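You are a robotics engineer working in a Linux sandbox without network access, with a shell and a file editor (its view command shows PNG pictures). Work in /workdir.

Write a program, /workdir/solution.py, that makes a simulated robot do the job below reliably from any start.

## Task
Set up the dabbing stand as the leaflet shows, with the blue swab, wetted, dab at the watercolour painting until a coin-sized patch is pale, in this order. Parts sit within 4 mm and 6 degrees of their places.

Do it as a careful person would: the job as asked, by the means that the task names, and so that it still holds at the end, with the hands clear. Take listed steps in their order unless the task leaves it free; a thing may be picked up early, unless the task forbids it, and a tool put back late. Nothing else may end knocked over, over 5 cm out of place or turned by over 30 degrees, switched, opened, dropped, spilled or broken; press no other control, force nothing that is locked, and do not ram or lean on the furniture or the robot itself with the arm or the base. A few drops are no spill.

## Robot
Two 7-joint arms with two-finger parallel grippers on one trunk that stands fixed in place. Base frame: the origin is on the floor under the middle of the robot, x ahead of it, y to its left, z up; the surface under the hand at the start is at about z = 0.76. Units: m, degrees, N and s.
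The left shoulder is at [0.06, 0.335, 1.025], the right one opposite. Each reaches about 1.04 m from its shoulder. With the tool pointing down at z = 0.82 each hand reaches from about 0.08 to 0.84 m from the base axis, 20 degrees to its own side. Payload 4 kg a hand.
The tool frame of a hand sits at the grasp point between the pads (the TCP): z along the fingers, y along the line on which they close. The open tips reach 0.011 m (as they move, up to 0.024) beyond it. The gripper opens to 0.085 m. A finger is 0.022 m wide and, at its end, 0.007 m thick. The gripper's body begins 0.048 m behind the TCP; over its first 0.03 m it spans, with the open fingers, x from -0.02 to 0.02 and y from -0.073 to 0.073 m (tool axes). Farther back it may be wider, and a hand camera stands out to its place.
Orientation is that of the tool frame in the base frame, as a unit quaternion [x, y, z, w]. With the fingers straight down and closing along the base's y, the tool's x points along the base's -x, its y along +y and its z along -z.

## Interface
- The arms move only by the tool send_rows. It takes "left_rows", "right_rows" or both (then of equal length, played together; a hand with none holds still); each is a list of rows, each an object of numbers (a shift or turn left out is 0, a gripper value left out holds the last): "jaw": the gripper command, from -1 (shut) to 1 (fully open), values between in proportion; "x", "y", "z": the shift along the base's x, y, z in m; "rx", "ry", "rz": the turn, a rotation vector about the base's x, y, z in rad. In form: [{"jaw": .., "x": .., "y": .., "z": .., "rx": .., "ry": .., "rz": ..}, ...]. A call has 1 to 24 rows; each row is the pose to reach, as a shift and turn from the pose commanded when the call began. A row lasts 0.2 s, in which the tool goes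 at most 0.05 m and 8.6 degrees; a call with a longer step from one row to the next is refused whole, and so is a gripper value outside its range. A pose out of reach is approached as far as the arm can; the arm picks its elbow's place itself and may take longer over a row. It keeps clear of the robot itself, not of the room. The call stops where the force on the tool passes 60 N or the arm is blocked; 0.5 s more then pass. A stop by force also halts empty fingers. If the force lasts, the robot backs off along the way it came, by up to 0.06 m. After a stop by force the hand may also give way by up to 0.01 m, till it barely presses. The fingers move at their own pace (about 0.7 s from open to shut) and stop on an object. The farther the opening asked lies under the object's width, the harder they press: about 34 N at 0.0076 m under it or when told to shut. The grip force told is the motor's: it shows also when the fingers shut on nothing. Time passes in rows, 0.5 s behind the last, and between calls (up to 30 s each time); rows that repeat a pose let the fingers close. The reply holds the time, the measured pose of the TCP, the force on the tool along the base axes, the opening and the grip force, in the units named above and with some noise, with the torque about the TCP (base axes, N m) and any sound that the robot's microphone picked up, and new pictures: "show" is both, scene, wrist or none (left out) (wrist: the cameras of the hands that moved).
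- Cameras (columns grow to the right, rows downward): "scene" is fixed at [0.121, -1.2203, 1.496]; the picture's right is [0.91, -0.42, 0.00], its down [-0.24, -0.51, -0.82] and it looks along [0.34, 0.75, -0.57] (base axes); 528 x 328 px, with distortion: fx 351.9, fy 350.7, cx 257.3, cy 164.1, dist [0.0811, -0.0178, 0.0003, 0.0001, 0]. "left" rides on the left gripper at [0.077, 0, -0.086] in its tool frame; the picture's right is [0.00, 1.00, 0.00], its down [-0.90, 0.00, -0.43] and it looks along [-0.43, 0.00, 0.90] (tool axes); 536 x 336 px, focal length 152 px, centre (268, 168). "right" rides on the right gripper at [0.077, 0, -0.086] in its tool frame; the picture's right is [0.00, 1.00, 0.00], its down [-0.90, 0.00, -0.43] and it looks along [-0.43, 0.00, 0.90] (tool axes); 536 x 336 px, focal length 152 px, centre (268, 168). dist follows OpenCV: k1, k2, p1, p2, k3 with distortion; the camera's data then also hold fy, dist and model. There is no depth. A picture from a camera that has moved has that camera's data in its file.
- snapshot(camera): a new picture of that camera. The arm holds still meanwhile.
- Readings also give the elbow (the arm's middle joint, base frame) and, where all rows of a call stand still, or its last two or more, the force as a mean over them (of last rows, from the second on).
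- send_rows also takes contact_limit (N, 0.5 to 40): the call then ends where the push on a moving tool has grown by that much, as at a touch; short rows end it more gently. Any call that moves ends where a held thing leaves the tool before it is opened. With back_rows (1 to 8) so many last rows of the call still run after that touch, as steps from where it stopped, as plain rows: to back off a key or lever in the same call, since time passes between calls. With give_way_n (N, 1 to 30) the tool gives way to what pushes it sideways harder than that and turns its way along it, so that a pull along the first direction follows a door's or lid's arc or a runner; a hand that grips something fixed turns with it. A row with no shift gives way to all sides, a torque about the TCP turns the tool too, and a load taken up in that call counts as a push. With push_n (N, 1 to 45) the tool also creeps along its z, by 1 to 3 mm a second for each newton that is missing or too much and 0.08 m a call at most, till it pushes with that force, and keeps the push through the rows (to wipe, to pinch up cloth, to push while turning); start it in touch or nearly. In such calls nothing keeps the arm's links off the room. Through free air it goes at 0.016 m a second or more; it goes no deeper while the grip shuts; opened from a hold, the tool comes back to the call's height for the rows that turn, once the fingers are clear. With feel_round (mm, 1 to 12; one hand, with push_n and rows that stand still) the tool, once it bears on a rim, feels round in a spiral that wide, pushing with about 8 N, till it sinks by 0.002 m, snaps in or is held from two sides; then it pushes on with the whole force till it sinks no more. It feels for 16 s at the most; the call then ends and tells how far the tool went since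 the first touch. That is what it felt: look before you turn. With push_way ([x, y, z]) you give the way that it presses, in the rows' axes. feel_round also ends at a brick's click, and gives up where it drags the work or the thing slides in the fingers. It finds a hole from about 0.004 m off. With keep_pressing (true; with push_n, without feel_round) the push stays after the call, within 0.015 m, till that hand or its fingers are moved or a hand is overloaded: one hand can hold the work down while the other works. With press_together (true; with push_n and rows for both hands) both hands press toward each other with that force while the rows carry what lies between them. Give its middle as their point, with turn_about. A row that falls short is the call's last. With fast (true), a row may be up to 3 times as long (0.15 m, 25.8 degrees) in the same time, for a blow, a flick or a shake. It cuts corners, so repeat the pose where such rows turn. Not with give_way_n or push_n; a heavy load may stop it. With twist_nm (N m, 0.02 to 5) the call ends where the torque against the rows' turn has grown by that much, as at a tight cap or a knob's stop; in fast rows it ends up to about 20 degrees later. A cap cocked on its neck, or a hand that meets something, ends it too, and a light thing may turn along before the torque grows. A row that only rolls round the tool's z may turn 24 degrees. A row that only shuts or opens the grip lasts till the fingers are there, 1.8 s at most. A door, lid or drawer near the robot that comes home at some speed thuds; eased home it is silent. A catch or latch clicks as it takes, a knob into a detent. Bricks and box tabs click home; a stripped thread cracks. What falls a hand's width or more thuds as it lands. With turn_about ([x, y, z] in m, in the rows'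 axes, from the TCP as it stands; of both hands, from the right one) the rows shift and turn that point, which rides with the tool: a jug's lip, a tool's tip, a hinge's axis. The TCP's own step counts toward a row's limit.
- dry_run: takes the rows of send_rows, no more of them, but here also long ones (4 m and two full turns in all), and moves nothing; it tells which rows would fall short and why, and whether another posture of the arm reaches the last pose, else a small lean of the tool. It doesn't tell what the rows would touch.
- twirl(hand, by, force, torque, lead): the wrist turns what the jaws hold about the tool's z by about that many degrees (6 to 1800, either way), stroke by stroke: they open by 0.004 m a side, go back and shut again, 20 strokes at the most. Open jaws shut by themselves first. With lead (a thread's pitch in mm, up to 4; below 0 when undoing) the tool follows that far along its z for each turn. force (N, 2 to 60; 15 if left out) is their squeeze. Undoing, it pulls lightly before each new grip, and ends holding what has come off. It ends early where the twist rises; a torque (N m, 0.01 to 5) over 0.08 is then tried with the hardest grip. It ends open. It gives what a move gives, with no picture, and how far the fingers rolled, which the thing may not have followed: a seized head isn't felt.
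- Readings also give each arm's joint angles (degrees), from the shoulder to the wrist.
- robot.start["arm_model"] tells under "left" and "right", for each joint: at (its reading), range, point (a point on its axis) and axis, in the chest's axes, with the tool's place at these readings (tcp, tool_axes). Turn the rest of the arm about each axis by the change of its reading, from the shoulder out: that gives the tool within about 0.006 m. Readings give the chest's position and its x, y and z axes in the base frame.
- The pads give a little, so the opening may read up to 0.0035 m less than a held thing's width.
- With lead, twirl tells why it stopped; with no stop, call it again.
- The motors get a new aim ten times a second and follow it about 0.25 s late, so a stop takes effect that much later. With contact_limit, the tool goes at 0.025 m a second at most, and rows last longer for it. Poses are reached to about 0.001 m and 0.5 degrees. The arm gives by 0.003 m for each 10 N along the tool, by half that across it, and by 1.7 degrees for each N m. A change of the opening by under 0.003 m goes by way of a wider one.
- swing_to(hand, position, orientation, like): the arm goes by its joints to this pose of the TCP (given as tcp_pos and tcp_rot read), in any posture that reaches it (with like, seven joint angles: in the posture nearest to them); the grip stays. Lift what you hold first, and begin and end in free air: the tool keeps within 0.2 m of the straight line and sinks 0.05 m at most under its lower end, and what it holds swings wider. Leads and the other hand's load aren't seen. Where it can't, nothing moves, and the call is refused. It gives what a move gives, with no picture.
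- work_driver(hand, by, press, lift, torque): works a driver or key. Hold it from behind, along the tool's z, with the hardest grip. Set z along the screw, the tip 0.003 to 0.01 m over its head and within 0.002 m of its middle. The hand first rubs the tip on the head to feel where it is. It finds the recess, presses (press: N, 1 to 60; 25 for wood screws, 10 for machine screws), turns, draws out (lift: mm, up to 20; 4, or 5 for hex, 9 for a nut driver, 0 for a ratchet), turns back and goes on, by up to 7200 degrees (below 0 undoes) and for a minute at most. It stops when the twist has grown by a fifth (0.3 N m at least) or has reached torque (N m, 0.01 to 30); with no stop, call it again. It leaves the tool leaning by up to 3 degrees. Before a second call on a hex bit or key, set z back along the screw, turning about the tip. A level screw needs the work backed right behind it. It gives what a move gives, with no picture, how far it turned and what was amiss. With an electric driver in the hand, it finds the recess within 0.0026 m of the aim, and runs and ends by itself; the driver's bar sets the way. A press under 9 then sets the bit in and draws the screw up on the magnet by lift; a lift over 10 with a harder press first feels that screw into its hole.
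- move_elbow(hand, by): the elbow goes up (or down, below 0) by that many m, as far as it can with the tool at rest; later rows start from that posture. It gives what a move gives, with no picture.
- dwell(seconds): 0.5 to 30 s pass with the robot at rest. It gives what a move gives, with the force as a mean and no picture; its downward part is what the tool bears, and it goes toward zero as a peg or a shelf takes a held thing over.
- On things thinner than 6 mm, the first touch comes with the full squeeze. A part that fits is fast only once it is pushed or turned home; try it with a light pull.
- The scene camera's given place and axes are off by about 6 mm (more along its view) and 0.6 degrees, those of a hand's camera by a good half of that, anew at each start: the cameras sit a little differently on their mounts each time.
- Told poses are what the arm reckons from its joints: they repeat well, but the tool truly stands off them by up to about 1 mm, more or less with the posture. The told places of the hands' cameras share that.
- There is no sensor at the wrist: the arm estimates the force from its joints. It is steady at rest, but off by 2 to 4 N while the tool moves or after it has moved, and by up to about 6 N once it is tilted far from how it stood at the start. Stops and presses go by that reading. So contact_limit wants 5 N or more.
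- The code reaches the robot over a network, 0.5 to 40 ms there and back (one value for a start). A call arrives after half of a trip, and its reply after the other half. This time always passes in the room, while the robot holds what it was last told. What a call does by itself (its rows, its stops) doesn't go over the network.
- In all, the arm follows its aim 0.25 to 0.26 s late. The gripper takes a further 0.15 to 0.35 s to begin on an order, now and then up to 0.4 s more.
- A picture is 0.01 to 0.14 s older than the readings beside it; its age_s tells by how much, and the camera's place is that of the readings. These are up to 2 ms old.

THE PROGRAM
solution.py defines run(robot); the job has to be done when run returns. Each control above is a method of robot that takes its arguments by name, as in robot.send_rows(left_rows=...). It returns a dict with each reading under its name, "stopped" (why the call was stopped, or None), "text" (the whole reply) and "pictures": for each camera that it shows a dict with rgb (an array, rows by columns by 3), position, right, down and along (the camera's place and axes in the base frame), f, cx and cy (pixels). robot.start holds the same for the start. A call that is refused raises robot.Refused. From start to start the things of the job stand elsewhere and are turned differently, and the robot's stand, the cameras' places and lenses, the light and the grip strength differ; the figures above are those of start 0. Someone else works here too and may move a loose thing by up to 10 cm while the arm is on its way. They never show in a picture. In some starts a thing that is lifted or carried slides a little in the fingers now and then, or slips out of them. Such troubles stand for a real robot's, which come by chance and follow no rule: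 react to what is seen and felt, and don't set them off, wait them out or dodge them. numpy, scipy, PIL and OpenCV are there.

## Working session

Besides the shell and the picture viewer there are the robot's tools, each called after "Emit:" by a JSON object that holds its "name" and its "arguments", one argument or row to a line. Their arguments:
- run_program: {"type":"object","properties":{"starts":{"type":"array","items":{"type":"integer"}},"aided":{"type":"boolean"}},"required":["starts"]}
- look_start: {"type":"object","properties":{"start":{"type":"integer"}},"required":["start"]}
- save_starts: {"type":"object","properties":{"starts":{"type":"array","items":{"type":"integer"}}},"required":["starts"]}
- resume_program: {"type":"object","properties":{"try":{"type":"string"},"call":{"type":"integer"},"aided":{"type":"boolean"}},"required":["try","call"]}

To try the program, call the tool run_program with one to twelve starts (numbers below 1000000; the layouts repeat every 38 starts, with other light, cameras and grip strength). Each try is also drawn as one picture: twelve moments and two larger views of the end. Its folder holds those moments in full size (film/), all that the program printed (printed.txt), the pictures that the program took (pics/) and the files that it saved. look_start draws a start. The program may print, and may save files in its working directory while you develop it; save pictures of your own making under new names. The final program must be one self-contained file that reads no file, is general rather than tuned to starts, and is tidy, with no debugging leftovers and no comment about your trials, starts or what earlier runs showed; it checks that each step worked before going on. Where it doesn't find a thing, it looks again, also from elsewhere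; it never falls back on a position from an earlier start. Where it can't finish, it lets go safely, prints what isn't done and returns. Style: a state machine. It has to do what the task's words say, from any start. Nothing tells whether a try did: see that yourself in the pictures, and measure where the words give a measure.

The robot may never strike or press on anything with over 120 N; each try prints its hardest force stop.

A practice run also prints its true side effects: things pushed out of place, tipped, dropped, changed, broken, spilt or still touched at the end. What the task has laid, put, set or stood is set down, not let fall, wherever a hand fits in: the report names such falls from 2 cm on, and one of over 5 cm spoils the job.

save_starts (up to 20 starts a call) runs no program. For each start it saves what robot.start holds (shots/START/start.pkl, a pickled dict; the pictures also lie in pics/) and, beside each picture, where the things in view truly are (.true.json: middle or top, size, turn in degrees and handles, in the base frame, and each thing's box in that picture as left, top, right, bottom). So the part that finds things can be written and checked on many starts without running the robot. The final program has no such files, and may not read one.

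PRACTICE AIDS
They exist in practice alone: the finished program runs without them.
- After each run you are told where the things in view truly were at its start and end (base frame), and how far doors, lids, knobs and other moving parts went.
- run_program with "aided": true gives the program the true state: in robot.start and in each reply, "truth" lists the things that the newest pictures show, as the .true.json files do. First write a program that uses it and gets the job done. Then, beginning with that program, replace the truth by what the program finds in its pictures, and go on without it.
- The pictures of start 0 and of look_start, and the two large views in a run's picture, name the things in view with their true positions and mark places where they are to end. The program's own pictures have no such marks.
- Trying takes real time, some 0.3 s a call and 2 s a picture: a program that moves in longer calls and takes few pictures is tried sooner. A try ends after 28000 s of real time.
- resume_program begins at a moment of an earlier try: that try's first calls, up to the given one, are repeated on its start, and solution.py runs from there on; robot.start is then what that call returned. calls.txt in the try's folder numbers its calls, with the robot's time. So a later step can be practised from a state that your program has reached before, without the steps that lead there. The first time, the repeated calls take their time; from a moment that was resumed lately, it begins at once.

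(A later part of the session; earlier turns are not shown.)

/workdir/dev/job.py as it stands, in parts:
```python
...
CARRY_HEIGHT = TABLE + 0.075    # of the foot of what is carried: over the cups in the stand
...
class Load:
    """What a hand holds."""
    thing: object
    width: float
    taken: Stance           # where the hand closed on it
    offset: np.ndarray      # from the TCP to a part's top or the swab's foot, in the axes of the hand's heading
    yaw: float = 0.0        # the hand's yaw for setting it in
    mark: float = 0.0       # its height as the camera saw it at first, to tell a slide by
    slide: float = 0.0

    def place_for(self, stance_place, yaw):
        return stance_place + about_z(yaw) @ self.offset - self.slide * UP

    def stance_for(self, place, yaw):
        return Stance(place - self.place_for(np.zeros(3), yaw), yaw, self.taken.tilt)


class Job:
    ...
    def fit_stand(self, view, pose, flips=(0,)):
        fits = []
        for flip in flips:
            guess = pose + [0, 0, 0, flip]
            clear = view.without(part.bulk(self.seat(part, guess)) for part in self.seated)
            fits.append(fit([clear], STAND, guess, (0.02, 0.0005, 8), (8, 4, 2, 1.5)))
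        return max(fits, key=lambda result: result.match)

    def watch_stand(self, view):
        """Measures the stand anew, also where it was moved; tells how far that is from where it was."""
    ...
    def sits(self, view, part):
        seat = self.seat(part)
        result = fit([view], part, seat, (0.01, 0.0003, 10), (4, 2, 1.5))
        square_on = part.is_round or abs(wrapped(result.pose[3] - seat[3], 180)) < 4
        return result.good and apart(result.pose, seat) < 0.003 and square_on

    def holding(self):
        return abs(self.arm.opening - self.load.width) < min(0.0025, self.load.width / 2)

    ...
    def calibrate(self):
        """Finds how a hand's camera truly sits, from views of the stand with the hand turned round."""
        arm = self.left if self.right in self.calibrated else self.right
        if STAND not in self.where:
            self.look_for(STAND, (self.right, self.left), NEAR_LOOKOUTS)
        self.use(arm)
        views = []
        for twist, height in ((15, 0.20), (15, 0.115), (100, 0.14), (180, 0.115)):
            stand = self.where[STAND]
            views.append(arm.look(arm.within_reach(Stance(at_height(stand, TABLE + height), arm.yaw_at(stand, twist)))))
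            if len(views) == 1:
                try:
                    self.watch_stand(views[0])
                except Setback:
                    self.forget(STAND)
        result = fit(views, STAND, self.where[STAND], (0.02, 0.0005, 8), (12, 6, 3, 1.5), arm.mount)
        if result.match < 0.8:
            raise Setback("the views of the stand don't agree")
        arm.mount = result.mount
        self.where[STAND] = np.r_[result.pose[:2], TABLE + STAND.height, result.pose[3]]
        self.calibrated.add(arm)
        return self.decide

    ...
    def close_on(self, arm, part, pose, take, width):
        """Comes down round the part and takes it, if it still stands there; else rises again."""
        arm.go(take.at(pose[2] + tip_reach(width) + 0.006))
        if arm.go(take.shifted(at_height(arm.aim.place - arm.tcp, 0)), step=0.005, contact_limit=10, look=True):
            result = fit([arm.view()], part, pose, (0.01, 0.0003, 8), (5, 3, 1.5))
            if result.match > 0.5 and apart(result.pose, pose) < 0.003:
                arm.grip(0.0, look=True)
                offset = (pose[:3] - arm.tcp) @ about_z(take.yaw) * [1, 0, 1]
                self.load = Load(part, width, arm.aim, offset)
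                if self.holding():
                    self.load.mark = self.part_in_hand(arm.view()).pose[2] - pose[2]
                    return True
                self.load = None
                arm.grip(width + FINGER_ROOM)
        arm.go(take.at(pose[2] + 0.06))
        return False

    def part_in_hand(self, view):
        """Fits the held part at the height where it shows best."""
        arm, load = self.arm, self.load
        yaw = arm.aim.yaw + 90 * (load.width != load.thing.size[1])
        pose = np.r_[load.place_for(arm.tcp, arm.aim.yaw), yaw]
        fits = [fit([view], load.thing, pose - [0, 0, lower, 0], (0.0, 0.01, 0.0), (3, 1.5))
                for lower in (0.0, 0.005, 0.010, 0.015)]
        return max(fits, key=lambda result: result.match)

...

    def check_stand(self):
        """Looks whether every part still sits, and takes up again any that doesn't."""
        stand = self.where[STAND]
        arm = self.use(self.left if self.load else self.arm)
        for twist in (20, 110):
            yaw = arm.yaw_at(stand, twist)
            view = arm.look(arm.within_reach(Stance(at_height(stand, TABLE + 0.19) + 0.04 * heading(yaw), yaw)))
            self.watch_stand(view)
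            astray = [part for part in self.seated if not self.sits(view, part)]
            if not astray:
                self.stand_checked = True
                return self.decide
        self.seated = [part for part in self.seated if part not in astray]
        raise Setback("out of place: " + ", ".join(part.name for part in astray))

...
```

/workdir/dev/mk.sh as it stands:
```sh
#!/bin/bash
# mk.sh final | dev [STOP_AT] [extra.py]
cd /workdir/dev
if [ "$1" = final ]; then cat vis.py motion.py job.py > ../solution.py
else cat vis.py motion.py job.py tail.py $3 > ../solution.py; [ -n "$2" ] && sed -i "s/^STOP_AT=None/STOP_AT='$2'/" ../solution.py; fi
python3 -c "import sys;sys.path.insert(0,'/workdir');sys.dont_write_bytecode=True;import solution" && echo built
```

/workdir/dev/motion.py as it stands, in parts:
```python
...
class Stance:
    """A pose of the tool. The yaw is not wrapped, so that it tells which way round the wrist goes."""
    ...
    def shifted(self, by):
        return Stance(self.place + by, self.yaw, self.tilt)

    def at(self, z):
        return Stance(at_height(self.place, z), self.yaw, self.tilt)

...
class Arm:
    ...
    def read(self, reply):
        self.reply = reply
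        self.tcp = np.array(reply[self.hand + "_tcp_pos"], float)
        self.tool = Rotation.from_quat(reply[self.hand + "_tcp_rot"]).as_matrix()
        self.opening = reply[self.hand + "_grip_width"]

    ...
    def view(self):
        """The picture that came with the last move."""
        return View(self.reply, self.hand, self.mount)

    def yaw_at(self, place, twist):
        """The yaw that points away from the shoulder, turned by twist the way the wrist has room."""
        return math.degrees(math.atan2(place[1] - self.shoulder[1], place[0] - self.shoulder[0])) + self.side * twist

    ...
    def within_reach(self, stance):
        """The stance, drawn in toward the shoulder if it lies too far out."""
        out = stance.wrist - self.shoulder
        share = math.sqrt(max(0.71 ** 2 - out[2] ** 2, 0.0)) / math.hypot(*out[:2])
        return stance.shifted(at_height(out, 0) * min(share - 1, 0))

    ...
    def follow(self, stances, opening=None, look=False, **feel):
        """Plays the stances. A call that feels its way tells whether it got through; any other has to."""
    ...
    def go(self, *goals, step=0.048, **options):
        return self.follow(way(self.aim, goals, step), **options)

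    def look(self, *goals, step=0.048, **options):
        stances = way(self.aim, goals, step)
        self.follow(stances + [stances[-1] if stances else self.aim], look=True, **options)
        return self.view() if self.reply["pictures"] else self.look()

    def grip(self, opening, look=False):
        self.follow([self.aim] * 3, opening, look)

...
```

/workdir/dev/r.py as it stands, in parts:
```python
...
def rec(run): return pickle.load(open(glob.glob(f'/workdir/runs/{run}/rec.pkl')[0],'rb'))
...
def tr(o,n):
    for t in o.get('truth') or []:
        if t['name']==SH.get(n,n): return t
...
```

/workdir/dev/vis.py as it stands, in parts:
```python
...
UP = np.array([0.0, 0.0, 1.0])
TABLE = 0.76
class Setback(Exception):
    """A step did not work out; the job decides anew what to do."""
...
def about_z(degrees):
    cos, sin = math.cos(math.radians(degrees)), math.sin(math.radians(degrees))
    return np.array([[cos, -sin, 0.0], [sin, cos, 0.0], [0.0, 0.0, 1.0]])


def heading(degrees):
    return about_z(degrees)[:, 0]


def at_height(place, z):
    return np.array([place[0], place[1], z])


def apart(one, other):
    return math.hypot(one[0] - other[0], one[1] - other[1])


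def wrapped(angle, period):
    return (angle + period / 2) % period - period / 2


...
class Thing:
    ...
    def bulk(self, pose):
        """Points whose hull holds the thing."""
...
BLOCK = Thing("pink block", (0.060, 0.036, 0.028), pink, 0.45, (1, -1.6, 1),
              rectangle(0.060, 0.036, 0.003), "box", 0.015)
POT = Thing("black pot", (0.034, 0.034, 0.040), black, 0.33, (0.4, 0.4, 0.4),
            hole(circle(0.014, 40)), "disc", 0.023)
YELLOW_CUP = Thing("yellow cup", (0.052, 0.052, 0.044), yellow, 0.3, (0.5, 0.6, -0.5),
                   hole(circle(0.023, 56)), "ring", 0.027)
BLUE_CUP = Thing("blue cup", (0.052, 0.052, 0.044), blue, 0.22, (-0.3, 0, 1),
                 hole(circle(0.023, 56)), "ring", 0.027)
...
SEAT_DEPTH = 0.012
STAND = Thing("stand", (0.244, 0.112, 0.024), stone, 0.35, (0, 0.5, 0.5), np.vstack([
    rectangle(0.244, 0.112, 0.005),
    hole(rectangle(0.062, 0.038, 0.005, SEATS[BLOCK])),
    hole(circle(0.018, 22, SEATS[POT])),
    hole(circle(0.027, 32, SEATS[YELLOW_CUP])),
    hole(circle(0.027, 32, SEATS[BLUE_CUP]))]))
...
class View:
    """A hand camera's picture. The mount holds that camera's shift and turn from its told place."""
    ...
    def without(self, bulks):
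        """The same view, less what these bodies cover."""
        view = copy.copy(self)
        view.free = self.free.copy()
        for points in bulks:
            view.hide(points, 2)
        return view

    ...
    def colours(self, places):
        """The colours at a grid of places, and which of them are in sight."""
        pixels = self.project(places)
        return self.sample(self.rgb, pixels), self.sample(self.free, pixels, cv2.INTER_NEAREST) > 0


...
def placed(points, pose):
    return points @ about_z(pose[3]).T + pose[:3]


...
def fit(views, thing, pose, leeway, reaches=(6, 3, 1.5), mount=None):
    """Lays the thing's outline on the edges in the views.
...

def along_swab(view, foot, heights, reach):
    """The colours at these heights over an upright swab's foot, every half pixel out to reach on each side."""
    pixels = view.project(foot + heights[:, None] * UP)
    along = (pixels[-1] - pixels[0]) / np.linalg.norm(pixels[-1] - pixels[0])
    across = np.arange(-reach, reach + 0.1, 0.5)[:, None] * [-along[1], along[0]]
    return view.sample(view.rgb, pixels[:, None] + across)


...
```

View /workdir/v/a.png

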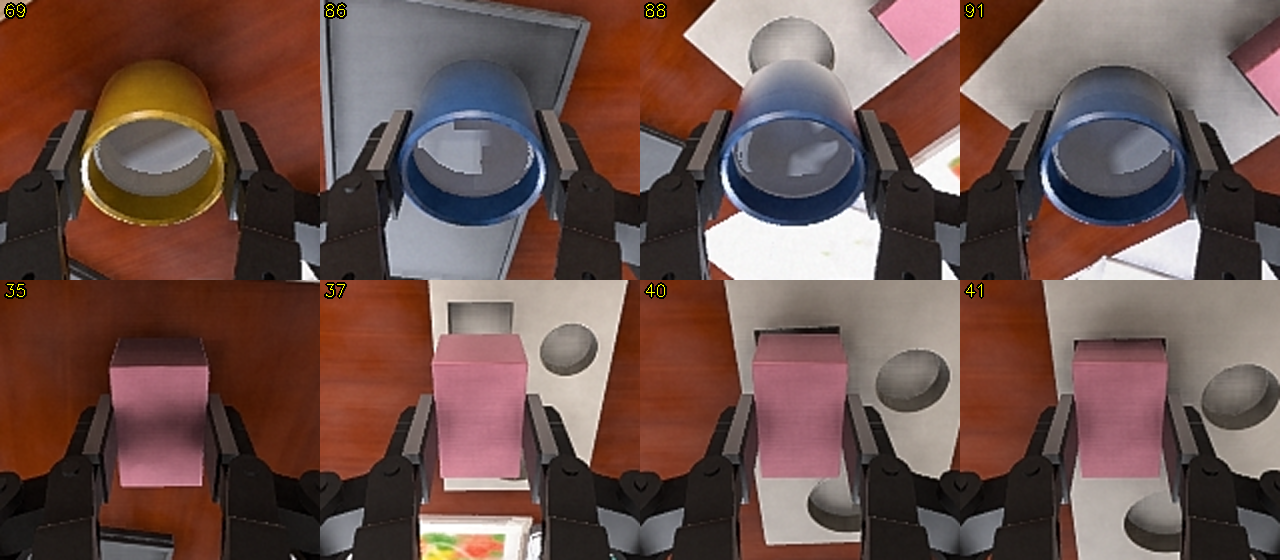

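```bash
cd /workdir/dev; python3 - <<'E'
s=open('vis.py').read()
a=s.index('def along_swab')
s=s[:a]+'''def rim_pattern(view, thing, pose):
    """How the tone changes across the thing's outline, as a vector of length 1."""
    steps = np.arange(-0.0045, 0.0046, 0.0005)[:, None]
    rgb, seen = view.colours(placed(thing.outline[:, None, :3] + steps * thing.outline[:, None, 3:], pose))
    tone = rgb @ np.float32(thing.tone)
    change = np.tanh((tone[:, 2:] - tone[:, :-2]) / 0.1) * (seen[:, 2:] & seen[:, :-2])
    return change.ravel() / max(np.linalg.norm(change), 1e-6)


'''+s[a:]
open('vis.py','w').write(s)
E
cat > t12.py <<'E'
from r import *
from vis import *
TH={'block':BLOCK,'pot':POT,'yellow':YELLOW_CUP,'blue':BLUE_CUP}
def yaw(o,h):
    M=Rotation.from_quat(o[h+'_tcp_rot']).as_matrix(); return np.degrees(np.arctan2(-M[0,1],M[1,1]))
for run in sys.argv[1:]:
    R=rec(run); ref=None
    for t,o,c in R['log']:
        h=list(o['pictures'])[0]
        if t.endswith('close_on/grip'):
            tcp=np.array(o[h+'_tcp_pos'])
            n=min((k for k in TH if tr(o,k)),key=lambda k:apart(tr(o,k)['centre'],tcp)); T=tr(o,n); th=TH[n]
            top=np.r_[T['centre'][:2],T['foot_top_z'][1]]; off=(top-tcp)@about_z(yaw(o,h))*[1,0,1]; q=90*(o[h+'_grip_width']>.056)
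            ref=rim_pattern(View(o,h,R['mount'][h]),th,np.r_[tcp+about_z(yaw(o,h))@off,yaw(o,h)+q]); w=o[h+'_grip_width']; print('\n',run,n,end=': ')
        elif ref is not None and 'seat_part' in t and abs(o[h+'_grip_width']-w)<.003:
            v=View(o,h,R['mount'][h]); p=np.array(o[h+'_tcp_pos'])+about_z(yaw(o,h))@off; S=np.arange(-.003,.02,.0005)
            sc=np.array([ref@rim_pattern(v,th,np.r_[p-s*UP,yaw(o,h)+q]) for s in S]); b=S[sc.argmax()]; T=tr(o,n)
            print(f"[{c} {b*1000:.1f}/{(p[2]-T['foot_top_z'][1])*1000:.1f} s{sc.max():.2f}/{sc[abs(S-b)>.003].max():.2f}]",end=' ')
E
python3 t12.py 016_start{2,3,5,9}
```

```text
 016_start2 block: [37 1.0/0.1 s0.74/0.40] [40 0.0/-0.9 s0.95/0.38] 
 016_start2 pot: [54 0.0/-0.1 s0.86/0.15] [57 0.0/0.0 s0.87/0.15] 
 016_start2 yellow: [71 0.0/-0.6 s0.69/0.07] [74 0.5/0.1 s0.74/0.07] 
 016_start2 blue: [88 0.5/0.3 s0.41/0.17] [91 0.0/0.0 s0.22/0.13] [92 13.0/-1.7 s0.11/0.11] [97 13.0/-1.9 s0.14/0.11] [100 0.0/-6.3 s0.27/0.12] [101 -2.5/-3.0 s0.16/0.14] [104 11.0/-3.2 s0.17/0.14] [107 -2.0/-5.4 s0.27/0.11] [108 10.0/-5.3 s0.15/0.05] [111 10.5/-5.3 s0.12/0.11] [114 9.5/-5.4 s0.17/0.05] [115 10.0/-6.5 s0.13/0.04] 
 016_start3 block: [37 5.0/3.6 s0.68/0.36] [40 4.5/3.9 s0.73/0.43] [41 4.0/2.8 s0.76/0.46] [44 5.0/3.7 s0.67/0.44] [47 5.0/3.2 s0.72/0.36] [48 4.5/4.4 s0.78/0.44] [51 5.0/4.3 s0.66/0.46] [54 4.5/4.2 s0.73/0.44] [55 4.0/4.4 s0.75/0.43] [58 5.0/3.9 s0.68/0.47] [61 5.0/4.4 s0.71/0.39] [62 4.5/4.1 s0.78/0.43] [65 5.0/3.4 s0.64/0.49] [68 5.0/4.1 s0.72/0.37] [69 4.5/4.3 s0.76/0.45] [72 5.5/3.8 s0.64/0.46] [75 4.5/3.9 s0.72/0.43] [76 4.5/4.4 s0.75/0.47] 
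 016_start5 block: [37 0.0/0.1 s0.82/0.10] [40 -0.5/0.1 s0.92/0.30] 
 016_start5 pot: [55 5.0/4.6 s0.65/0.11] [58 5.5/5.3 s0.66/0.18] 
 016_start5 yellow: [72 0.0/-0.4 s0.61/0.09] [75 0.0/0.1 s0.73/0.04] 
 016_start5 blue: [89 0.0/-0.3 s0.64/0.19] [92 -0.5/-2.0 s0.68/0.19] [93 -0.5/-2.6 s0.69/0.20] 
 016_start9 block: [37 0.0/0.3 s0.92/0.02] [40 0.0/-0.2 s0.79/0.29] 
 016_start9 pot: [55 0.0/0.3 s0.87/0.10] [58 0.0/-0.0 s0.86/0.19] 
 016_start9 yellow: [73 0.0/-0.1 s0.53/0.09] [76 3.5/-2.1 s0.54/0.19] [77 -0.5/-0.6 s0.63/0.10] 
 016_start9 blue: [91 0.0/0.0 s0.42/0.06] [94 0.0/0.1 s0.77/0.13] 
```

```bash
cd /workdir/dev; python3 r.py 016_start9 66 79 | grep -v "part_in_hand\|^left_\|^l$" | cut -c1-190;python3 r.py 016_start5 83 95 | grep -v "part_in_hand\|^left_\|^l$" | cut -c1-190; python3 - <<'E'
from r import *
for run,n,cs in (('016_start9','yellow',range(66,80)),('016_start5','blue',range(83,96))):
  for t,o,c in rec(run)['log']:
    if c in cs: T=tr(o,n); print(c,T['centre'],T['tilt'],T['foot_top_z'],tr(o,'stand') and (tr(o,'stand')['centre'],tr(o,'stand')['yaw']))
E
```

```text
66 139s un_module_as_main/_run_code/pick_part/look r [ 0.4139 -0.3543  0.9302] y-34 t0.0 w0.0720 F [-2.  0.  0.]   
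      fit sight_part yellow cup 1 [ 0.3882 -0.3345  0.8045] 0.0 m1.00 v1.00 err [ 1.1971 -0.501  -5.5265] -41.0
67 dry _run_code/pick_part/plan_grasp/can_pass every row is in reach
68 141s un_module_as_main/_run_code/pick_part/look r [ 0.3879 -0.3344  0.8546] y-45 t0.3 w0.0720 F [-2. -1.  0.]   
      fit pick_part yellow cup 2 [ 0.3872 -0.334   0.8102] 0.0 m0.93 v1.00 err [ 0.2085 -0.0211  0.1606] -41.0
69 142s _run_code/pick_part/close_on/go r [ 0.3867 -0.3338  0.836 ] y-45 t0.3 w0.0720 F [0. 0. 3.]   
70 144s _run_code/pick_part/close_on/go r [ 0.3874 -0.3337  0.8036] y-45 t0.2 w0.0720 F [-1.  0.  1.] {'contact_limit': 10}  
      fit close_on yellow cup 1 [ 0.3873 -0.3341  0.8101] 0.0 m0.70 v1.00 err [ 0.2777 -0.085   0.1251] -41.0
71 146s _run_code/pick_part/close_on/grip r [ 0.3877 -0.3345  0.8039] y-45 t0.2 w0.0518 F [-4. -0.  4.]   
72 148s _run_module_as_main/_run_code/seat_part/go r [ 0.3882 -0.334   0.8731] y-45 t0.2 w0.0515 F [-2.  0. -1.]   
73 151s un_module_as_main/_run_code/seat_part/look r [ 0.3528 -0.0646  0.8728] y-8 t0.2 w0.0515 F [-1. -0. -1.]   
      fit fit_stand stand 1 [ 0.4309 -0.0993  0.783 ] 336.4 m1.00 v0.38 err [-0.0824 -0.255  -0.9808] -0.6
74 152s _run_module_as_main/_run_code/seat_part/go r [ 0.3532 -0.065   0.8597] y-8 t0.2 w0.0515 F [ 1. -0. -0.]   
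75 154s _run_module_as_main/_run_code/seat_part/go r [ 0.3538 -0.0652  0.8297] y-8 t0.2 w0.0515 F [ 0. -0. -1.] {'contact_limit': 8}  
76 157s _run_module_as_main/_run_code/seat_part/go r [ 0.3541 -0.0653  0.8178] y-8 t0.2 w0.0515 F [-3.  0. -1.] {'contact_limit': 7} stopped in row 8 (right hand): the force 
77 166s _run_module_as_main/_run_code/seat_part r [ 0.3541 -0.0641  0.8093] y-6 t1.0 w0.0515 F [-3. -1. -0.] {'push_n': 10, 'feel_round': 4} stopped in row 3 (right hand): it sank a clock: 1
lef
78 167s un_module_as_main/_run_code/seat_part/grip r [ 0.3541 -0.0642  0.8093] y-6 t1.0 w0.0641 F [-3. -2. -1.]   
79 168s un_module_as_main/_run_code/seat_part/look r [ 0.3539 -0.0642  0.8712] y-7 t1.0 w0.0641 F [-1.  0. -0.]   
      fit fit_stand stand 1 [ 0.4311 -0.0992  0.7832] 336.3 m0.93 v0.38 err [ 0.1446 -0.181  -0.8316] -0.7
      fit sits yellow cup 1 [ 0.3535 -0.0638  0.816 ] 336.3 m1.00 v1.00 err [ 0.5084  0.218  -0.0125] 77.3
83 dry _run_code/pick_part/plan_grasp/can_pass every row is in reach
84 163s un_module_as_main/_run_code/pick_part/look l [0.4595 0.1631 0.8543] y30 t0.2 w0.0724 F [-1.  1.  3.]   
      fit pick_part blue cup 2 [0.4579 0.1629 0.8104] 0.0 m0.79 v1.00 err [-1.0651 -0.098   0.375 ] -74.0
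85 165s _run_code/pick_part/close_on/go l [0.4582 0.1626 0.8364] y30 t0.2 w0.0724 F [0. 0. 2.]   
86 167s _run_code/pick_part/close_on/go l [0.4576 0.1634 0.8032] y30 t0.2 w0.0724 F [-0. -1.  2.] {'contact_limit': 10}  
      fit close_on blue cup 1 [0.4576 0.163  0.8103] 0.0 m0.71 v1.00 err [-1.393  -0.0077  0.3125] -74.0
87 169s _run_code/pick_part/close_on/grip l [0.4576 0.1635 0.8034] y30 t0.2 w0.0516 F [ 0. -1.  2.]   
88 170s _run_module_as_main/_run_code/seat_part/go l [0.4573 0.1636 0.8719] y30 t0.2 w0.0516 F [-1.  2.  1.]   
89 173s un_module_as_main/_run_code/seat_part/look l [ 0.4298 -0.1331  0.8721] y35 t0.2 w0.0516 F [-0.  2.  1.]   
      fit fit_stand stand 1 [ 0.4208 -0.0486  0.7839] 275.4 m1.00 v0.34 err [-1.1979  0.3588 -0.1215] 0.4
90 175s _run_module_as_main/_run_code/seat_part/go l [ 0.429  -0.1329  0.859 ] y35 t0.2 w0.0516 F [ 0. -1.  3.]   
91 177s _run_module_as_main/_run_code/seat_part/go l [ 0.4289 -0.1333  0.8292] y35 t0.1 w0.0516 F [-0.  1.  1.] {'contact_limit': 8}  
92 179s _run_module_as_main/_run_code/seat_part/go l [ 0.429  -0.1331  0.8164] y35 t0.3 w0.0516 F [-1.  1.  3.] {'contact_limit': 7} stopped in row 9 (left hand): the force  
93 194s _run_module_as_main/_run_code/seat_part l [ 0.4302 -0.1348  0.8098] y36 t2.8 w0.0516 F [0. 1. 1.] {'push_n': 10, 'feel_round': 4} stopped in row 3 (left hand): it sank an clock: 194.

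94 195s un_module_as_main/_run_code/seat_part/grip l [ 0.431  -0.1346  0.8098] y36 t1.4 w0.0648 F [0. 1. 2.]   
95 197s un_module_as_main/_run_code/seat_part/look l [ 0.4311 -0.1349  0.871 ] y36 t1.4 w0.0648 F [ 0. -0.  1.]   
      fit fit_stand stand 1 [ 0.4205 -0.0484  0.784 ] 275.2 m1.00 v0.35 err [-1.4524  0.5686  0.0068] 0.2
      fit sits blue cup 1 [ 0.4293 -0.1339  0.816 ] 275.2 m0.96 v1.00 err [-0.7382  1.1045 -0.0076] 14.2
66 [0.387, -0.334, 0.788] 0 [0.766, 0.81] ([0.431, -0.099, 0.772], -23.0)
68 [0.387, -0.334, 0.788] 0 [0.766, 0.81] ([0.431, -0.099, 0.772], -23.0)
70 [0.387, -0.334, 0.788] 0 [0.766, 0.81] ([0.431, -0.099, 0.772], -23.0)
71 [0.387, -0.334, 0.788] 0 [0.766, 0.81] ([0.431, -0.099, 0.772], -23.0)
73 [0.353, -0.065, 0.857] 0 [0.835, 0.879] ([0.431, -0.099, 0.772], -23.0)
76 [0.354, -0.065, 0.802] 4 [0.778, 0.826] ([0.431, -0.099, 0.772], -23.0)
77 [0.353, -0.064, 0.794] 0 [0.772, 0.816] ([0.431, -0.099, 0.772], -23.0)
79 [0.353, -0.064, 0.794] 0 [0.772, 0.816] ([0.431, -0.099, 0.772], -23.0)
84 [0.459, 0.163, 0.788] 0 [0.766, 0.81] ([0.422, -0.049, 0.772], -85.0)
86 [0.459, 0.163, 0.788] 0 [0.766, 0.81] ([0.422, -0.049, 0.772], -85.0)
87 [0.459, 0.163, 0.788] 0 [0.766, 0.81] ([0.422, -0.049, 0.772], -85.0)
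89 [0.43, -0.134, 0.857] 0 [0.835, 0.879] ([0.422, -0.049, 0.772], -85.0)
92 [0.43, -0.134, 0.801] 2 [0.778, 0.825] ([0.422, -0.049, 0.772], -85.0)
93 [0.43, -0.135, 0.795] 3 [0.772, 0.819] ([0.422, -0.049, 0.772], -85.0)
95 [0.43, -0.135, 0.794] 0 [0.772, 0.816] ([0.422, -0.049, 0.772], -85.0)
```

```bash
cd /workdir/dev; python3 - <<'E'
s=open('job.py').read()
s=s.replace('''        for twist, height in ((15, 0.20), (15, 0.115), (100, 0.14), (180, 0.115)):
            stand = self.where[STAND]
            views.append(arm.look(arm.within_reach(Stance(at_height(stand, TABLE + height), arm.yaw_at(stand, twist)))))
''','''        for twist, height, along in ((15, 0.20, 0), (15, 0.115, 0.07), (15, 0.115, -0.07), (100, 0.14, 0),
                                     (180, 0.115, 0)):
            place = at_height(placed(along * heading(0), self.where[STAND]), TABLE + height)
            views.append(arm.look(arm.within_reach(Stance(place, arm.yaw_at(place, twist)))))
''')
s=s.replace("fits.append(fit([clear], STAND, guess, (0.02, 0.0005, 8), (8, 4, 2, 1.5)))","fits.append(fit([clear], STAND, guess, (0.02, 0.003 * (self.arm not in self.calibrated), 8), (8, 4, 2, 1.5)))")
s=s.replace("result = fit(views, STAND, self.where[STAND], (0.02, 0.0005, 8), (12, 6, 3, 1.5), arm.mount)","result = fit(views, STAND, self.where[STAND], (0.02, 0, 8), (12, 6, 3, 1.5), arm.mount)")
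a=s.index('    def part_in_hand'); b=s.index('    def check_stand')
s=s[:a]+'''    def held_pose(self):
        arm, load = self.arm, self.load
        return np.r_[load.place_for(arm.tcp, arm.aim.yaw), arm.aim.yaw + 90 * (load.width != load.thing.size[1])]

    def watch_load(self, view):
        """Notes how far the part has slid down in the fingers since they closed on it."""
        if not self.holding():
            raise Setback("the part is no longer held")
        load, pose = self.load, self.held_pose()
        slides = np.arange(-0.002, 0.02, 0.0005)
        likeness = [load.mark @ rim_pattern(view, load.thing, pose + [0, 0, load.slide - each, 0]) for each in slides]
        if max(likeness) > 0.3:
            load.slide = slides[np.argmax(likeness)]

    def seat_part(self):
        arm, load = self.arm, self.load
        part, top = load.thing, CARRY_HEIGHT + load.thing.height
        arm.go(arm.aim.at(load.stance_for(top * UP, 0).place[2]), step=0.02)
        for _ in range(3):
            seat = self.seat(part)
            load.yaw += 0 if part.is_round else wrapped(seat[3] - load.yaw, 90)
            view = arm.look(load.stance_for(at_height(seat, top), load.yaw), step=0.035)
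            self.watch_load(view)
            if self.watch_stand(view.without([part.bulk(self.held_pose())])) < 0.01:
                break
        seat = self.seat(part)
        load.yaw += 0 if part.is_round else wrapped(seat[3] - load.yaw, 90)
        goal = load.stance_for(seat[:3], load.yaw)
        arm.go(goal.shifted(0.05 * UP))
        if arm.go(goal.shifted((SEAT_DEPTH + 0.008) * UP), step=0.005, contact_limit=8, look=True):
            self.watch_load(arm.view())
            lag = at_height(arm.aim.place - arm.tcp, 0)
            arm.go(goal.shifted(lag - 0.004 * UP), step=0.003, contact_limit=7)
        if self.held_pose()[2] > seat[2] + 0.003:
            arm.follow([arm.aim] * 3, push_n=10, feel_round=4, look=True)
            self.watch_load(arm.view())
        if self.held_pose()[2] > seat[2] + SEAT_DEPTH - 0.005:
            raise Setback(f"the {part.name} doesn't go into its recess")
        arm.grip(load.width + 0.012)
        self.load, self.where[part] = None, seat
        view = arm.look(arm.aim.at(seat[2] + 0.055), step=0.025)
        self.watch_stand(view.without([part.bulk(seat)]))
        if not self.sits(view, part):
            raise Setback(f"the {part.name} doesn't sit in its recess")
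        self.seated.append(part)
        print(f"The {part.name} sits in its recess.")
        return self.decide

'''+s[b:]
s=s.replace("self.load.mark = self.part_in_hand(arm.view()).pose[2] - pose[2]","self.load.mark = rim_pattern(arm.view(), part, self.held_pose())")
s=s.replace("    mark: float = 0.0       # its height as the camera saw it at first, to tell a slide by","    mark: object = None     # how the camera saw it at first, to tell a slide by")
open('job.py','w').write(s)
E
./mk.sh dev
```

```text
built
```

Emit:
{"name": "run_program", "arguments": {
  "starts": [2,3,4,6],
  "aided": true
}}

```text
start 2: the program ran to its end; ended at 380 s after 210 calls; force stops 0; side effects: none; picture: runs/017_start2/film.png
truly, at the start (base frame, m): stone dabbing stand middle [0.479, -0.144, 0.772], turned -92.0 degrees; pink blotting block middle [0.318, -0.174, 0.774], turned 32.0 degrees; yellow rinse cup middle [0.329, -0.267, 0.782], turned 143.0 degrees; blue water cup middle [0.452, 0.106, 0.788], turned -122.0 degrees; black swab pot middle [0.352, -0.071, 0.78], turned 139.0 degrees; blue swab middle [0.77, 0.286, 0.803], turned -114.0 degrees; watercolour painting middle [0.729, -0.222, 0.761], its own corners [[0.627, -0.074, 0.76], [0.627, -0.37, 0.76], [0.83, -0.37, 0.76], [0.83, -0.074, 0.76]], 100% lying open; blue cup board middle [0.494, 0.084, 0.765], turned -100.0 degrees; yellow cup board middle [0.431, -0.416, 0.765], turned -73.0 degrees; bottom strip of masking tape middle [0.627, -0.156, 0.76], its own corners [[0.615, -0.066, 0.76], [0.615, -0.246, 0.76], [0.639, -0.245, 0.761], [0.638, -0.066, 0.76]], 100% lying open; folded paper towel middle [0.643, -0.338, 0.763], its own corners [[0.567, -0.391, 0.761],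 [0.638, -0.434, 0.761], [0.636, -0.432, 0.761], [0.566, -0.39, 0.761]], 35% lying open; right strip of masking tape middle [0.728, -0.226, 0.761], its own corners [[0.628, -0.216, 0.76], [0.628, -0.239, 0.761], [0.828, -0.237, 0.761], [0.829, -0.214, 0.76]], 100% lying open; pencil sketch of a flower middle [0.705, -0.366, 0.76], its own corners [[0.578, -0.236, 0.76], [0.545, -0.448, 0.76], [0.83, -0.497, 0.76], [0.869, -0.279, 0.76]], 100% lying open; paint box lid middle [0.75, 0.161, 0.763], turned to 180.0 degrees (shut 0.0, open 180.0); stone swab holder middle [0.77, 0.286, 0.772], turned -114.0 degrees; painting rag middle [0.647, 0.458, 0.761], its own corners [[0.528, 0.576, 0.761], [0.536, 0.339, 0.761], [0.757, 0.344, 0.761], [0.75, 0.581, 0.761]], 100% lying open
truly, at the end (base frame, m): stone dabbing stand middle [0.48, -0.144, 0.772], turned -91.0 degrees; pink blotting block middle [0.507, -0.145, 0.786], turned 89.0 degrees; yellow rinse cup middle [0.482, -0.059, 0.794], turned 142.0 degrees; blue water cup middle [0.479, -0.229, 0.794], turned -173.0 degrees; black swab pot middle [0.453, -0.143, 0.792], turned 137.0 degrees; blue swab middle [0.77, 0.286, 0.803], turned -114.0 degrees; watercolour painting middle [0.729, -0.222, 0.761], its own corners [[0.627, -0.074, 0.76], [0.627, -0.37, 0.76], [0.83, -0.37, 0.76], [0.83, -0.074, 0.76]], 100% lying open; yellow cup board middle [0.431, -0.416, 0.765], turned -73.0 degrees; dabbing stand leaflet middle [0.654, -0.72, 0.893], turned -90.0 degrees; painting rag middle [0.647, 0.458, 0.761], its own corners [[0.528, 0.576, 0.761], [0.536, 0.339, 0.761], [0.757, 0.344, 0.761], [0.75, 0.581, 0.761]], 100% lying open
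truly, parts that move: paint box lid turns from 0 (shut) to 180 (open) degrees: 180 at the start, 180 to 180 on the way, 180 at the end
The pink block sits in its recess.
The black pot sits in its recess.
The yellow cup sits in its recess.
seat_part: the right hand fell short
The blue cup has left the fingers.
pick_part: the blue cup isn't where it seemed to be
The blue cup sits in its recess.
dab: the swab isn't seen in the fingers
dab: the swab isn't seen in the fingers
wet_swab: the swab isn't seen in the fingers
dab: the swab isn't seen in the fingers
wet_swab: the swab isn't seen in the fingers
wet_swab: the swab isn't seen in the fingers
wet_swab: the swab isn't seen in the fingers
wet_swab: the swab isn't seen in the fingers
wet_swab: the swab isn't seen in the fingers
Not done: the patch isn't pale; the swab isn't back in its holder.

start 3: the program ran to its end; ended at 378 s after 196 calls; force stops 0; side effects: none; picture: runs/017_start3/film.png
truly, at the start (base frame, m): stone dabbing stand middle [0.38, -0.044, 0.772], turned -178.0 degrees; pink blotting block middle [0.425, -0.161, 0.774], turned 99.0 degrees; yellow rinse cup middle [0.381, -0.333, 0.788], turned -33.0 degrees; blue water cup middle [0.381, 0.141, 0.788], turned -131.0 degrees; black swab pot middle [0.268, -0.188, 0.78], turned 44.0 degrees; blue swab middle [0.711, 0.333, 0.803], turned -104.0 degrees; watercolour painting middle [0.679, -0.172, 0.761], its own corners [[0.577, -0.024, 0.76], [0.577, -0.32, 0.76], [0.78, -0.32, 0.76], [0.78, -0.024, 0.76]], 100% lying open; folded paper towel middle [0.593, -0.288, 0.763], its own corners [[0.517, -0.341, 0.761], [0.588, -0.383, 0.761], [0.586, -0.382, 0.761], [0.516, -0.34, 0.761]], 35% lying open; yellow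 cup board middle [0.347, -0.311, 0.765], turned -94.0 degrees; bottom strip of masking tape middle [0.577, -0.106, 0.76], its own corners [[0.565, -0.016, 0.76], [0.565, -0.196, 0.76], [0.589, -0.195, 0.761], [0.588, -0.016, 0.76]], 100% lying open; pencil sketch of a flower middle [0.655, -0.316, 0.76], its own corners [[0.528, -0.186, 0.76], [0.495, -0.398, 0.76], [0.78, -0.447, 0.76], [0.819, -0.229, 0.76]], 100% lying open; blue cup board middle [0.433, 0.15, 0.765], turned -103.0 degrees; used cotton swab middle [0.649, -0.061, 0.765], turned -62.0 degrees; mister's pump head middle [0.846, -0.304, 0.872], slid to -0.0 (shut 0.0, open 0.005); faceted jar of clean water middle [0.842, -0.187, 0.81], turned -78.0 degrees; small water mister middle [0.846, -0.304, 0.81], turned -90.0 degrees
truly, at the end (base frame, m): stone dabbing stand middle [0.38, -0.044, 0.772], turned -178.0 degrees; pink blotting block middle [0.38, -0.071, 0.786], turned -178.0 degrees; yellow rinse cup middle [0.465, -0.042, 0.794], turned -9.0 degrees; blue water cup middle [0.295, -0.048, 0.794], turned -129.0 degrees; black swab pot middle [0.378, -0.016, 0.792], turned 30.0 degrees; blue swab middle [0.782, -0.072, 0.763], turned 177.0 degrees; watercolour painting middle [0.679, -0.172, 0.761], its own corners [[0.577, -0.024, 0.76], [0.577, -0.32, 0.76], [0.78, -0.32, 0.76], [0.78, -0.024, 0.76]], 100% lying open; dabbing stand leaflet middle [0.533, -0.652, 0.893], turned -87.0 degrees; yellow cup board middle [0.347, -0.311, 0.765], turned -94.0 degrees; painting rag middle [0.597, 0.508, 0.761], its own corners [[0.479, 0.627, 0.761], [0.486, 0.389, 0.761], [0.707, 0.394, 0.761], [0.7, 0.631, 0.761]], 100% lying open
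truly, parts that move: mister's pump head slides from 0 (shut) to 5 (open) mm: -0 at the start, -0 to -0 on the way, -0 at the end; paint box lid turns from 0 (shut) to 180 (open) degrees: 180 at the start, 180 to 180 on the way, 180 at the end
The pink block sits in its recess.
The black pot sits in its recess.
The yellow cup sits in its recess.
The blue cup sits in its recess.
take_swab: stopped in row 6 (left hand): the held thing left the tool; the commanded pose is now the measured one
The swab has left the fingers.
dab: the swab isn't seen in the fingers
dab: stopped in row 16 (left hand): the held thing left the tool; the commanded pose is now the measured one
The swab has left the fingers.
take_swab: the swab holder isn't where it seemed to be
take_swab: the swab holder isn't where it seemed to be
take_swab: the swab holder isn't where it seemed to be
take_swab: the holder could not be made out
take_swab: the holder could not be made out
Not done: the patch isn't pale; the swab isn't back in its holder.

start 4: the program ran to its end; ended at 589 s after 287 calls; force stops 0; side effects: none; picture: runs/017_start4/film.png
truly, at the start (base frame, m): stone dabbing stand middle [0.405, -0.059, 0.772], turned -106.0 degrees; pink blotting block middle [0.411, -0.375, 0.774], turned -72.0 degrees; yellow rinse cup middle [0.443, -0.261, 0.788], turned 131.0 degrees; blue water cup middle [0.472, 0.17, 0.788], turned 52.0 degrees; black swab pot middle [0.398, 0.127, 0.786], turned -145.0 degrees; watercolour painting middle [0.729, -0.122, 0.761], its own corners [[0.627, 0.026, 0.76], [0.627, -0.27, 0.76], [0.83, -0.27, 0.76], [0.83, 0.026, 0.76]], 100% lying open; blue cup board middle [0.457, 0.167, 0.765], turned -84.0 degrees; stone swab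 holder middle [0.733, 0.383, 0.772], turned -77.0 degrees; paint box lid middle [0.75, 0.261, 0.763], turned to 180.0 degrees (shut 0.0, open 180.0); painting rag middle [0.647, 0.558, 0.761], its own corners [[0.529, 0.676, 0.761], [0.536, 0.439, 0.761], [0.757, 0.444, 0.761], [0.75, 0.681, 0.761]], 100% lying open; yellow cup board middle [0.43, -0.27, 0.765], turned -90.0 degrees; round brush no. 6 middle [0.761, 0.17, 0.77], turned -1.0 degrees; bottom strip of masking tape middle [0.627, -0.056, 0.76], its own corners [[0.615, 0.034, 0.76], [0.615, -0.146, 0.76], [0.639, -0.145, 0.761], [0.638, 0.034, 0.76]], 100% lying open; watercolour paint box middle [0.753, 0.109, 0.767], turned -89.0 degrees; folded paper towel middle [0.643, -0.238, 0.763], its own corners [[0.567, -0.291, 0.761], [0.638, -0.334, 0.761], [0.636, -0.332, 0.761], [0.566, -0.29, 0.761]], 35% lying open; used cotton swab middle [0.699, -0.011, 0.765], turned -62.0 degrees
truly, at the end (base frame, m): stone dabbing stand middle [0.405, -0.059, 0.772], turned -106.0 degrees; pink blotting block middle [0.431, -0.067, 0.786], turned -106.0 degrees; yellow rinse cup middle [0.429, 0.022, 0.794], turned 130.0 degrees; blue water cup middle [0.381, -0.141, 0.794], turned 36.0 degrees; black swab pot middle [0.378, -0.051, 0.792], turned -161.0 degrees; blue swab middle [0.33, 0.58, 0.995], turned -43.0 degrees; watercolour painting middle [0.729, -0.122, 0.761], its own corners [[0.627, 0.026, 0.76], [0.627, -0.27, 0.76], [0.83, -0.27, 0.76], [0.83, 0.026, 0.76]], 100% lying open; dabbing stand leaflet middle [0.596, -0.598, 0.893], turned -89.0 degrees; painting rag middle [0.647, 0.558, 0.761], its own corners [[0.529, 0.676, 0.761], [0.536, 0.439, 0.761], [0.757, 0.444, 0.761], [0.75, 0.681,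 0.761]], 100% lying open; yellow cup board middle [0.43, -0.27, 0.765], turned -90.0 degrees
truly, parts that move: paint box lid turns from 0 (shut) to 180 (open) degrees: 180 at the start, 180 to 180 on the way, 180 at the end
The pink block sits in its recess.
The black pot sits in its recess.
The yellow cup sits in its recess.
The blue cup sits in its recess.
The pale patch is 27 mm wide; 64% of its colour is gone.
The swab has left the fingers.
Not done: the swab isn't back in its holder.

start 6: the program ran to its end; ended at 593 s after 301 calls; force stops 0; side effects: none; picture: runs/017_start6/film.png
truly, at the start (base frame, m): stone dabbing stand middle [0.43, -0.21, 0.772], turned -86.0 degrees; pink blotting block middle [0.289, -0.239, 0.774], turned 7.0 degrees; yellow rinse cup middle [0.357, -0.436, 0.788], turned -61.0 degrees; blue water cup middle [0.489, 0.034, 0.788], turned 129.0 degrees; black swab pot middle [0.387, 0.104, 0.786], turned 159.0 degrees; blue swab middle [0.715, 0.24, 0.803], turned -95.0 degrees; watercolour painting middle [0.679, -0.272, 0.761], its own corners [[0.577, -0.124, 0.76], [0.577, -0.42, 0.76], [0.78, -0.42, 0.76], [0.78, -0.124, 0.76]], 100% lying open; yellow cup board middle [0.384, -0.432, 0.765], turned -80.0 degrees; bottom strip of masking tape middle [0.577, -0.206, 0.76], its own corners [[0.565, -0.116, 0.76], [0.565, -0.296, 0.76], [0.589, -0.295, 0.761], [0.588, -0.116, 0.76]], 100% lying open; folded paper towel middle [0.593, -0.388, 0.763], its own corners [[0.517, -0.441, 0.761], [0.588, -0.483, 0.761], [0.586, -0.482, 0.761], [0.516, -0.44, 0.761]], 35% lying open; blue cup board middle [0.442, 0.064, 0.765], turned -96.0 degrees; pencil sketch of a flower middle [0.655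, -0.416, 0.76], its own corners [[0.528, -0.286, 0.76], [0.495, -0.498, 0.76], [0.78, -0.547, 0.76], [0.819, -0.329, 0.76]], 100% lying open; paint box lid middle [0.7, 0.111, 0.763], turned to 180.0 degrees (shut 0.0, open 180.0); round brush no. 6 middle [0.711, 0.02, 0.77], turned -1.0 degrees; stone swab holder middle [0.715, 0.24, 0.772], turned -95.0 degrees
truly, at the end (base frame, m): stone dabbing stand middle [0.43, -0.21, 0.772], turned -86.0 degrees; pink blotting block middle [0.456, -0.208, 0.786], turned 94.0 degrees; yellow rinse cup middle [0.423, -0.126, 0.794], turned -26.0 degrees; blue water cup middle [0.436, -0.294, 0.794], turned 103.0 degrees; black swab pot middle [0.401, -0.212, 0.792], turned 149.0 degrees; blue swab middle [0.329, 0.58, 0.996], turned -46.0 degrees; watercolour painting middle [0.679, -0.272, 0.761], its own corners [[0.577, -0.124, 0.76], [0.577, -0.42, 0.76], [0.78, -0.42, 0.76], [0.78, -0.124, 0.76]], 100% lying open; yellow cup board middle [0.384, -0.432, 0.765], turned -80.0 degrees; dabbing stand leaflet middle [0.568, -0.749, 0.893], turned -89.0 degrees; painting rag middle [0.597, 0.408, 0.761], its own corners [[0.478, 0.527, 0.761], [0.486, 0.289, 0.761], [0.707, 0.294, 0.761], [0.7, 0.531, 0.761]], 100% lying open; folded paper towel middle [0.593, -0.388, 0.763], its own corners [[0.517, -0.441, 0.761], [0.588, -0.483, 0.761], [0.586, -0.482, 0.761], [0.516, -0.44, 0.761]], 35% lying open; pencil sketch of a flower middle [0.655, -0.416, 0.76], its own corners [[0.528, -0.286, 0.76], [0.495, -0.498, 0.76], [0.78, -0.547, 0.76], [0.819, -0.329, 0.76]], 100% lying open
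truly, parts that move: paint box lid turns from 0 (shut) to 180 (open) degrees: 180 at the start, 180 to 180 on the way, 180 at the end; mister's pump head slides from 0 (shut) to 5 (open) mm: -0 at the start, -0 to -0 on the way, -0 at the end
The pink block sits in its recess.
pick_part: the black pot isn't where it seemed to be
The black pot sits in its recess.
The yellow cup sits in its recess.
The blue cup sits in its recess.
The pale patch is 28 mm wide; 64% of its colour is gone.
The swab has left the fingers.
Not done: the swab isn't back in its holder.
```

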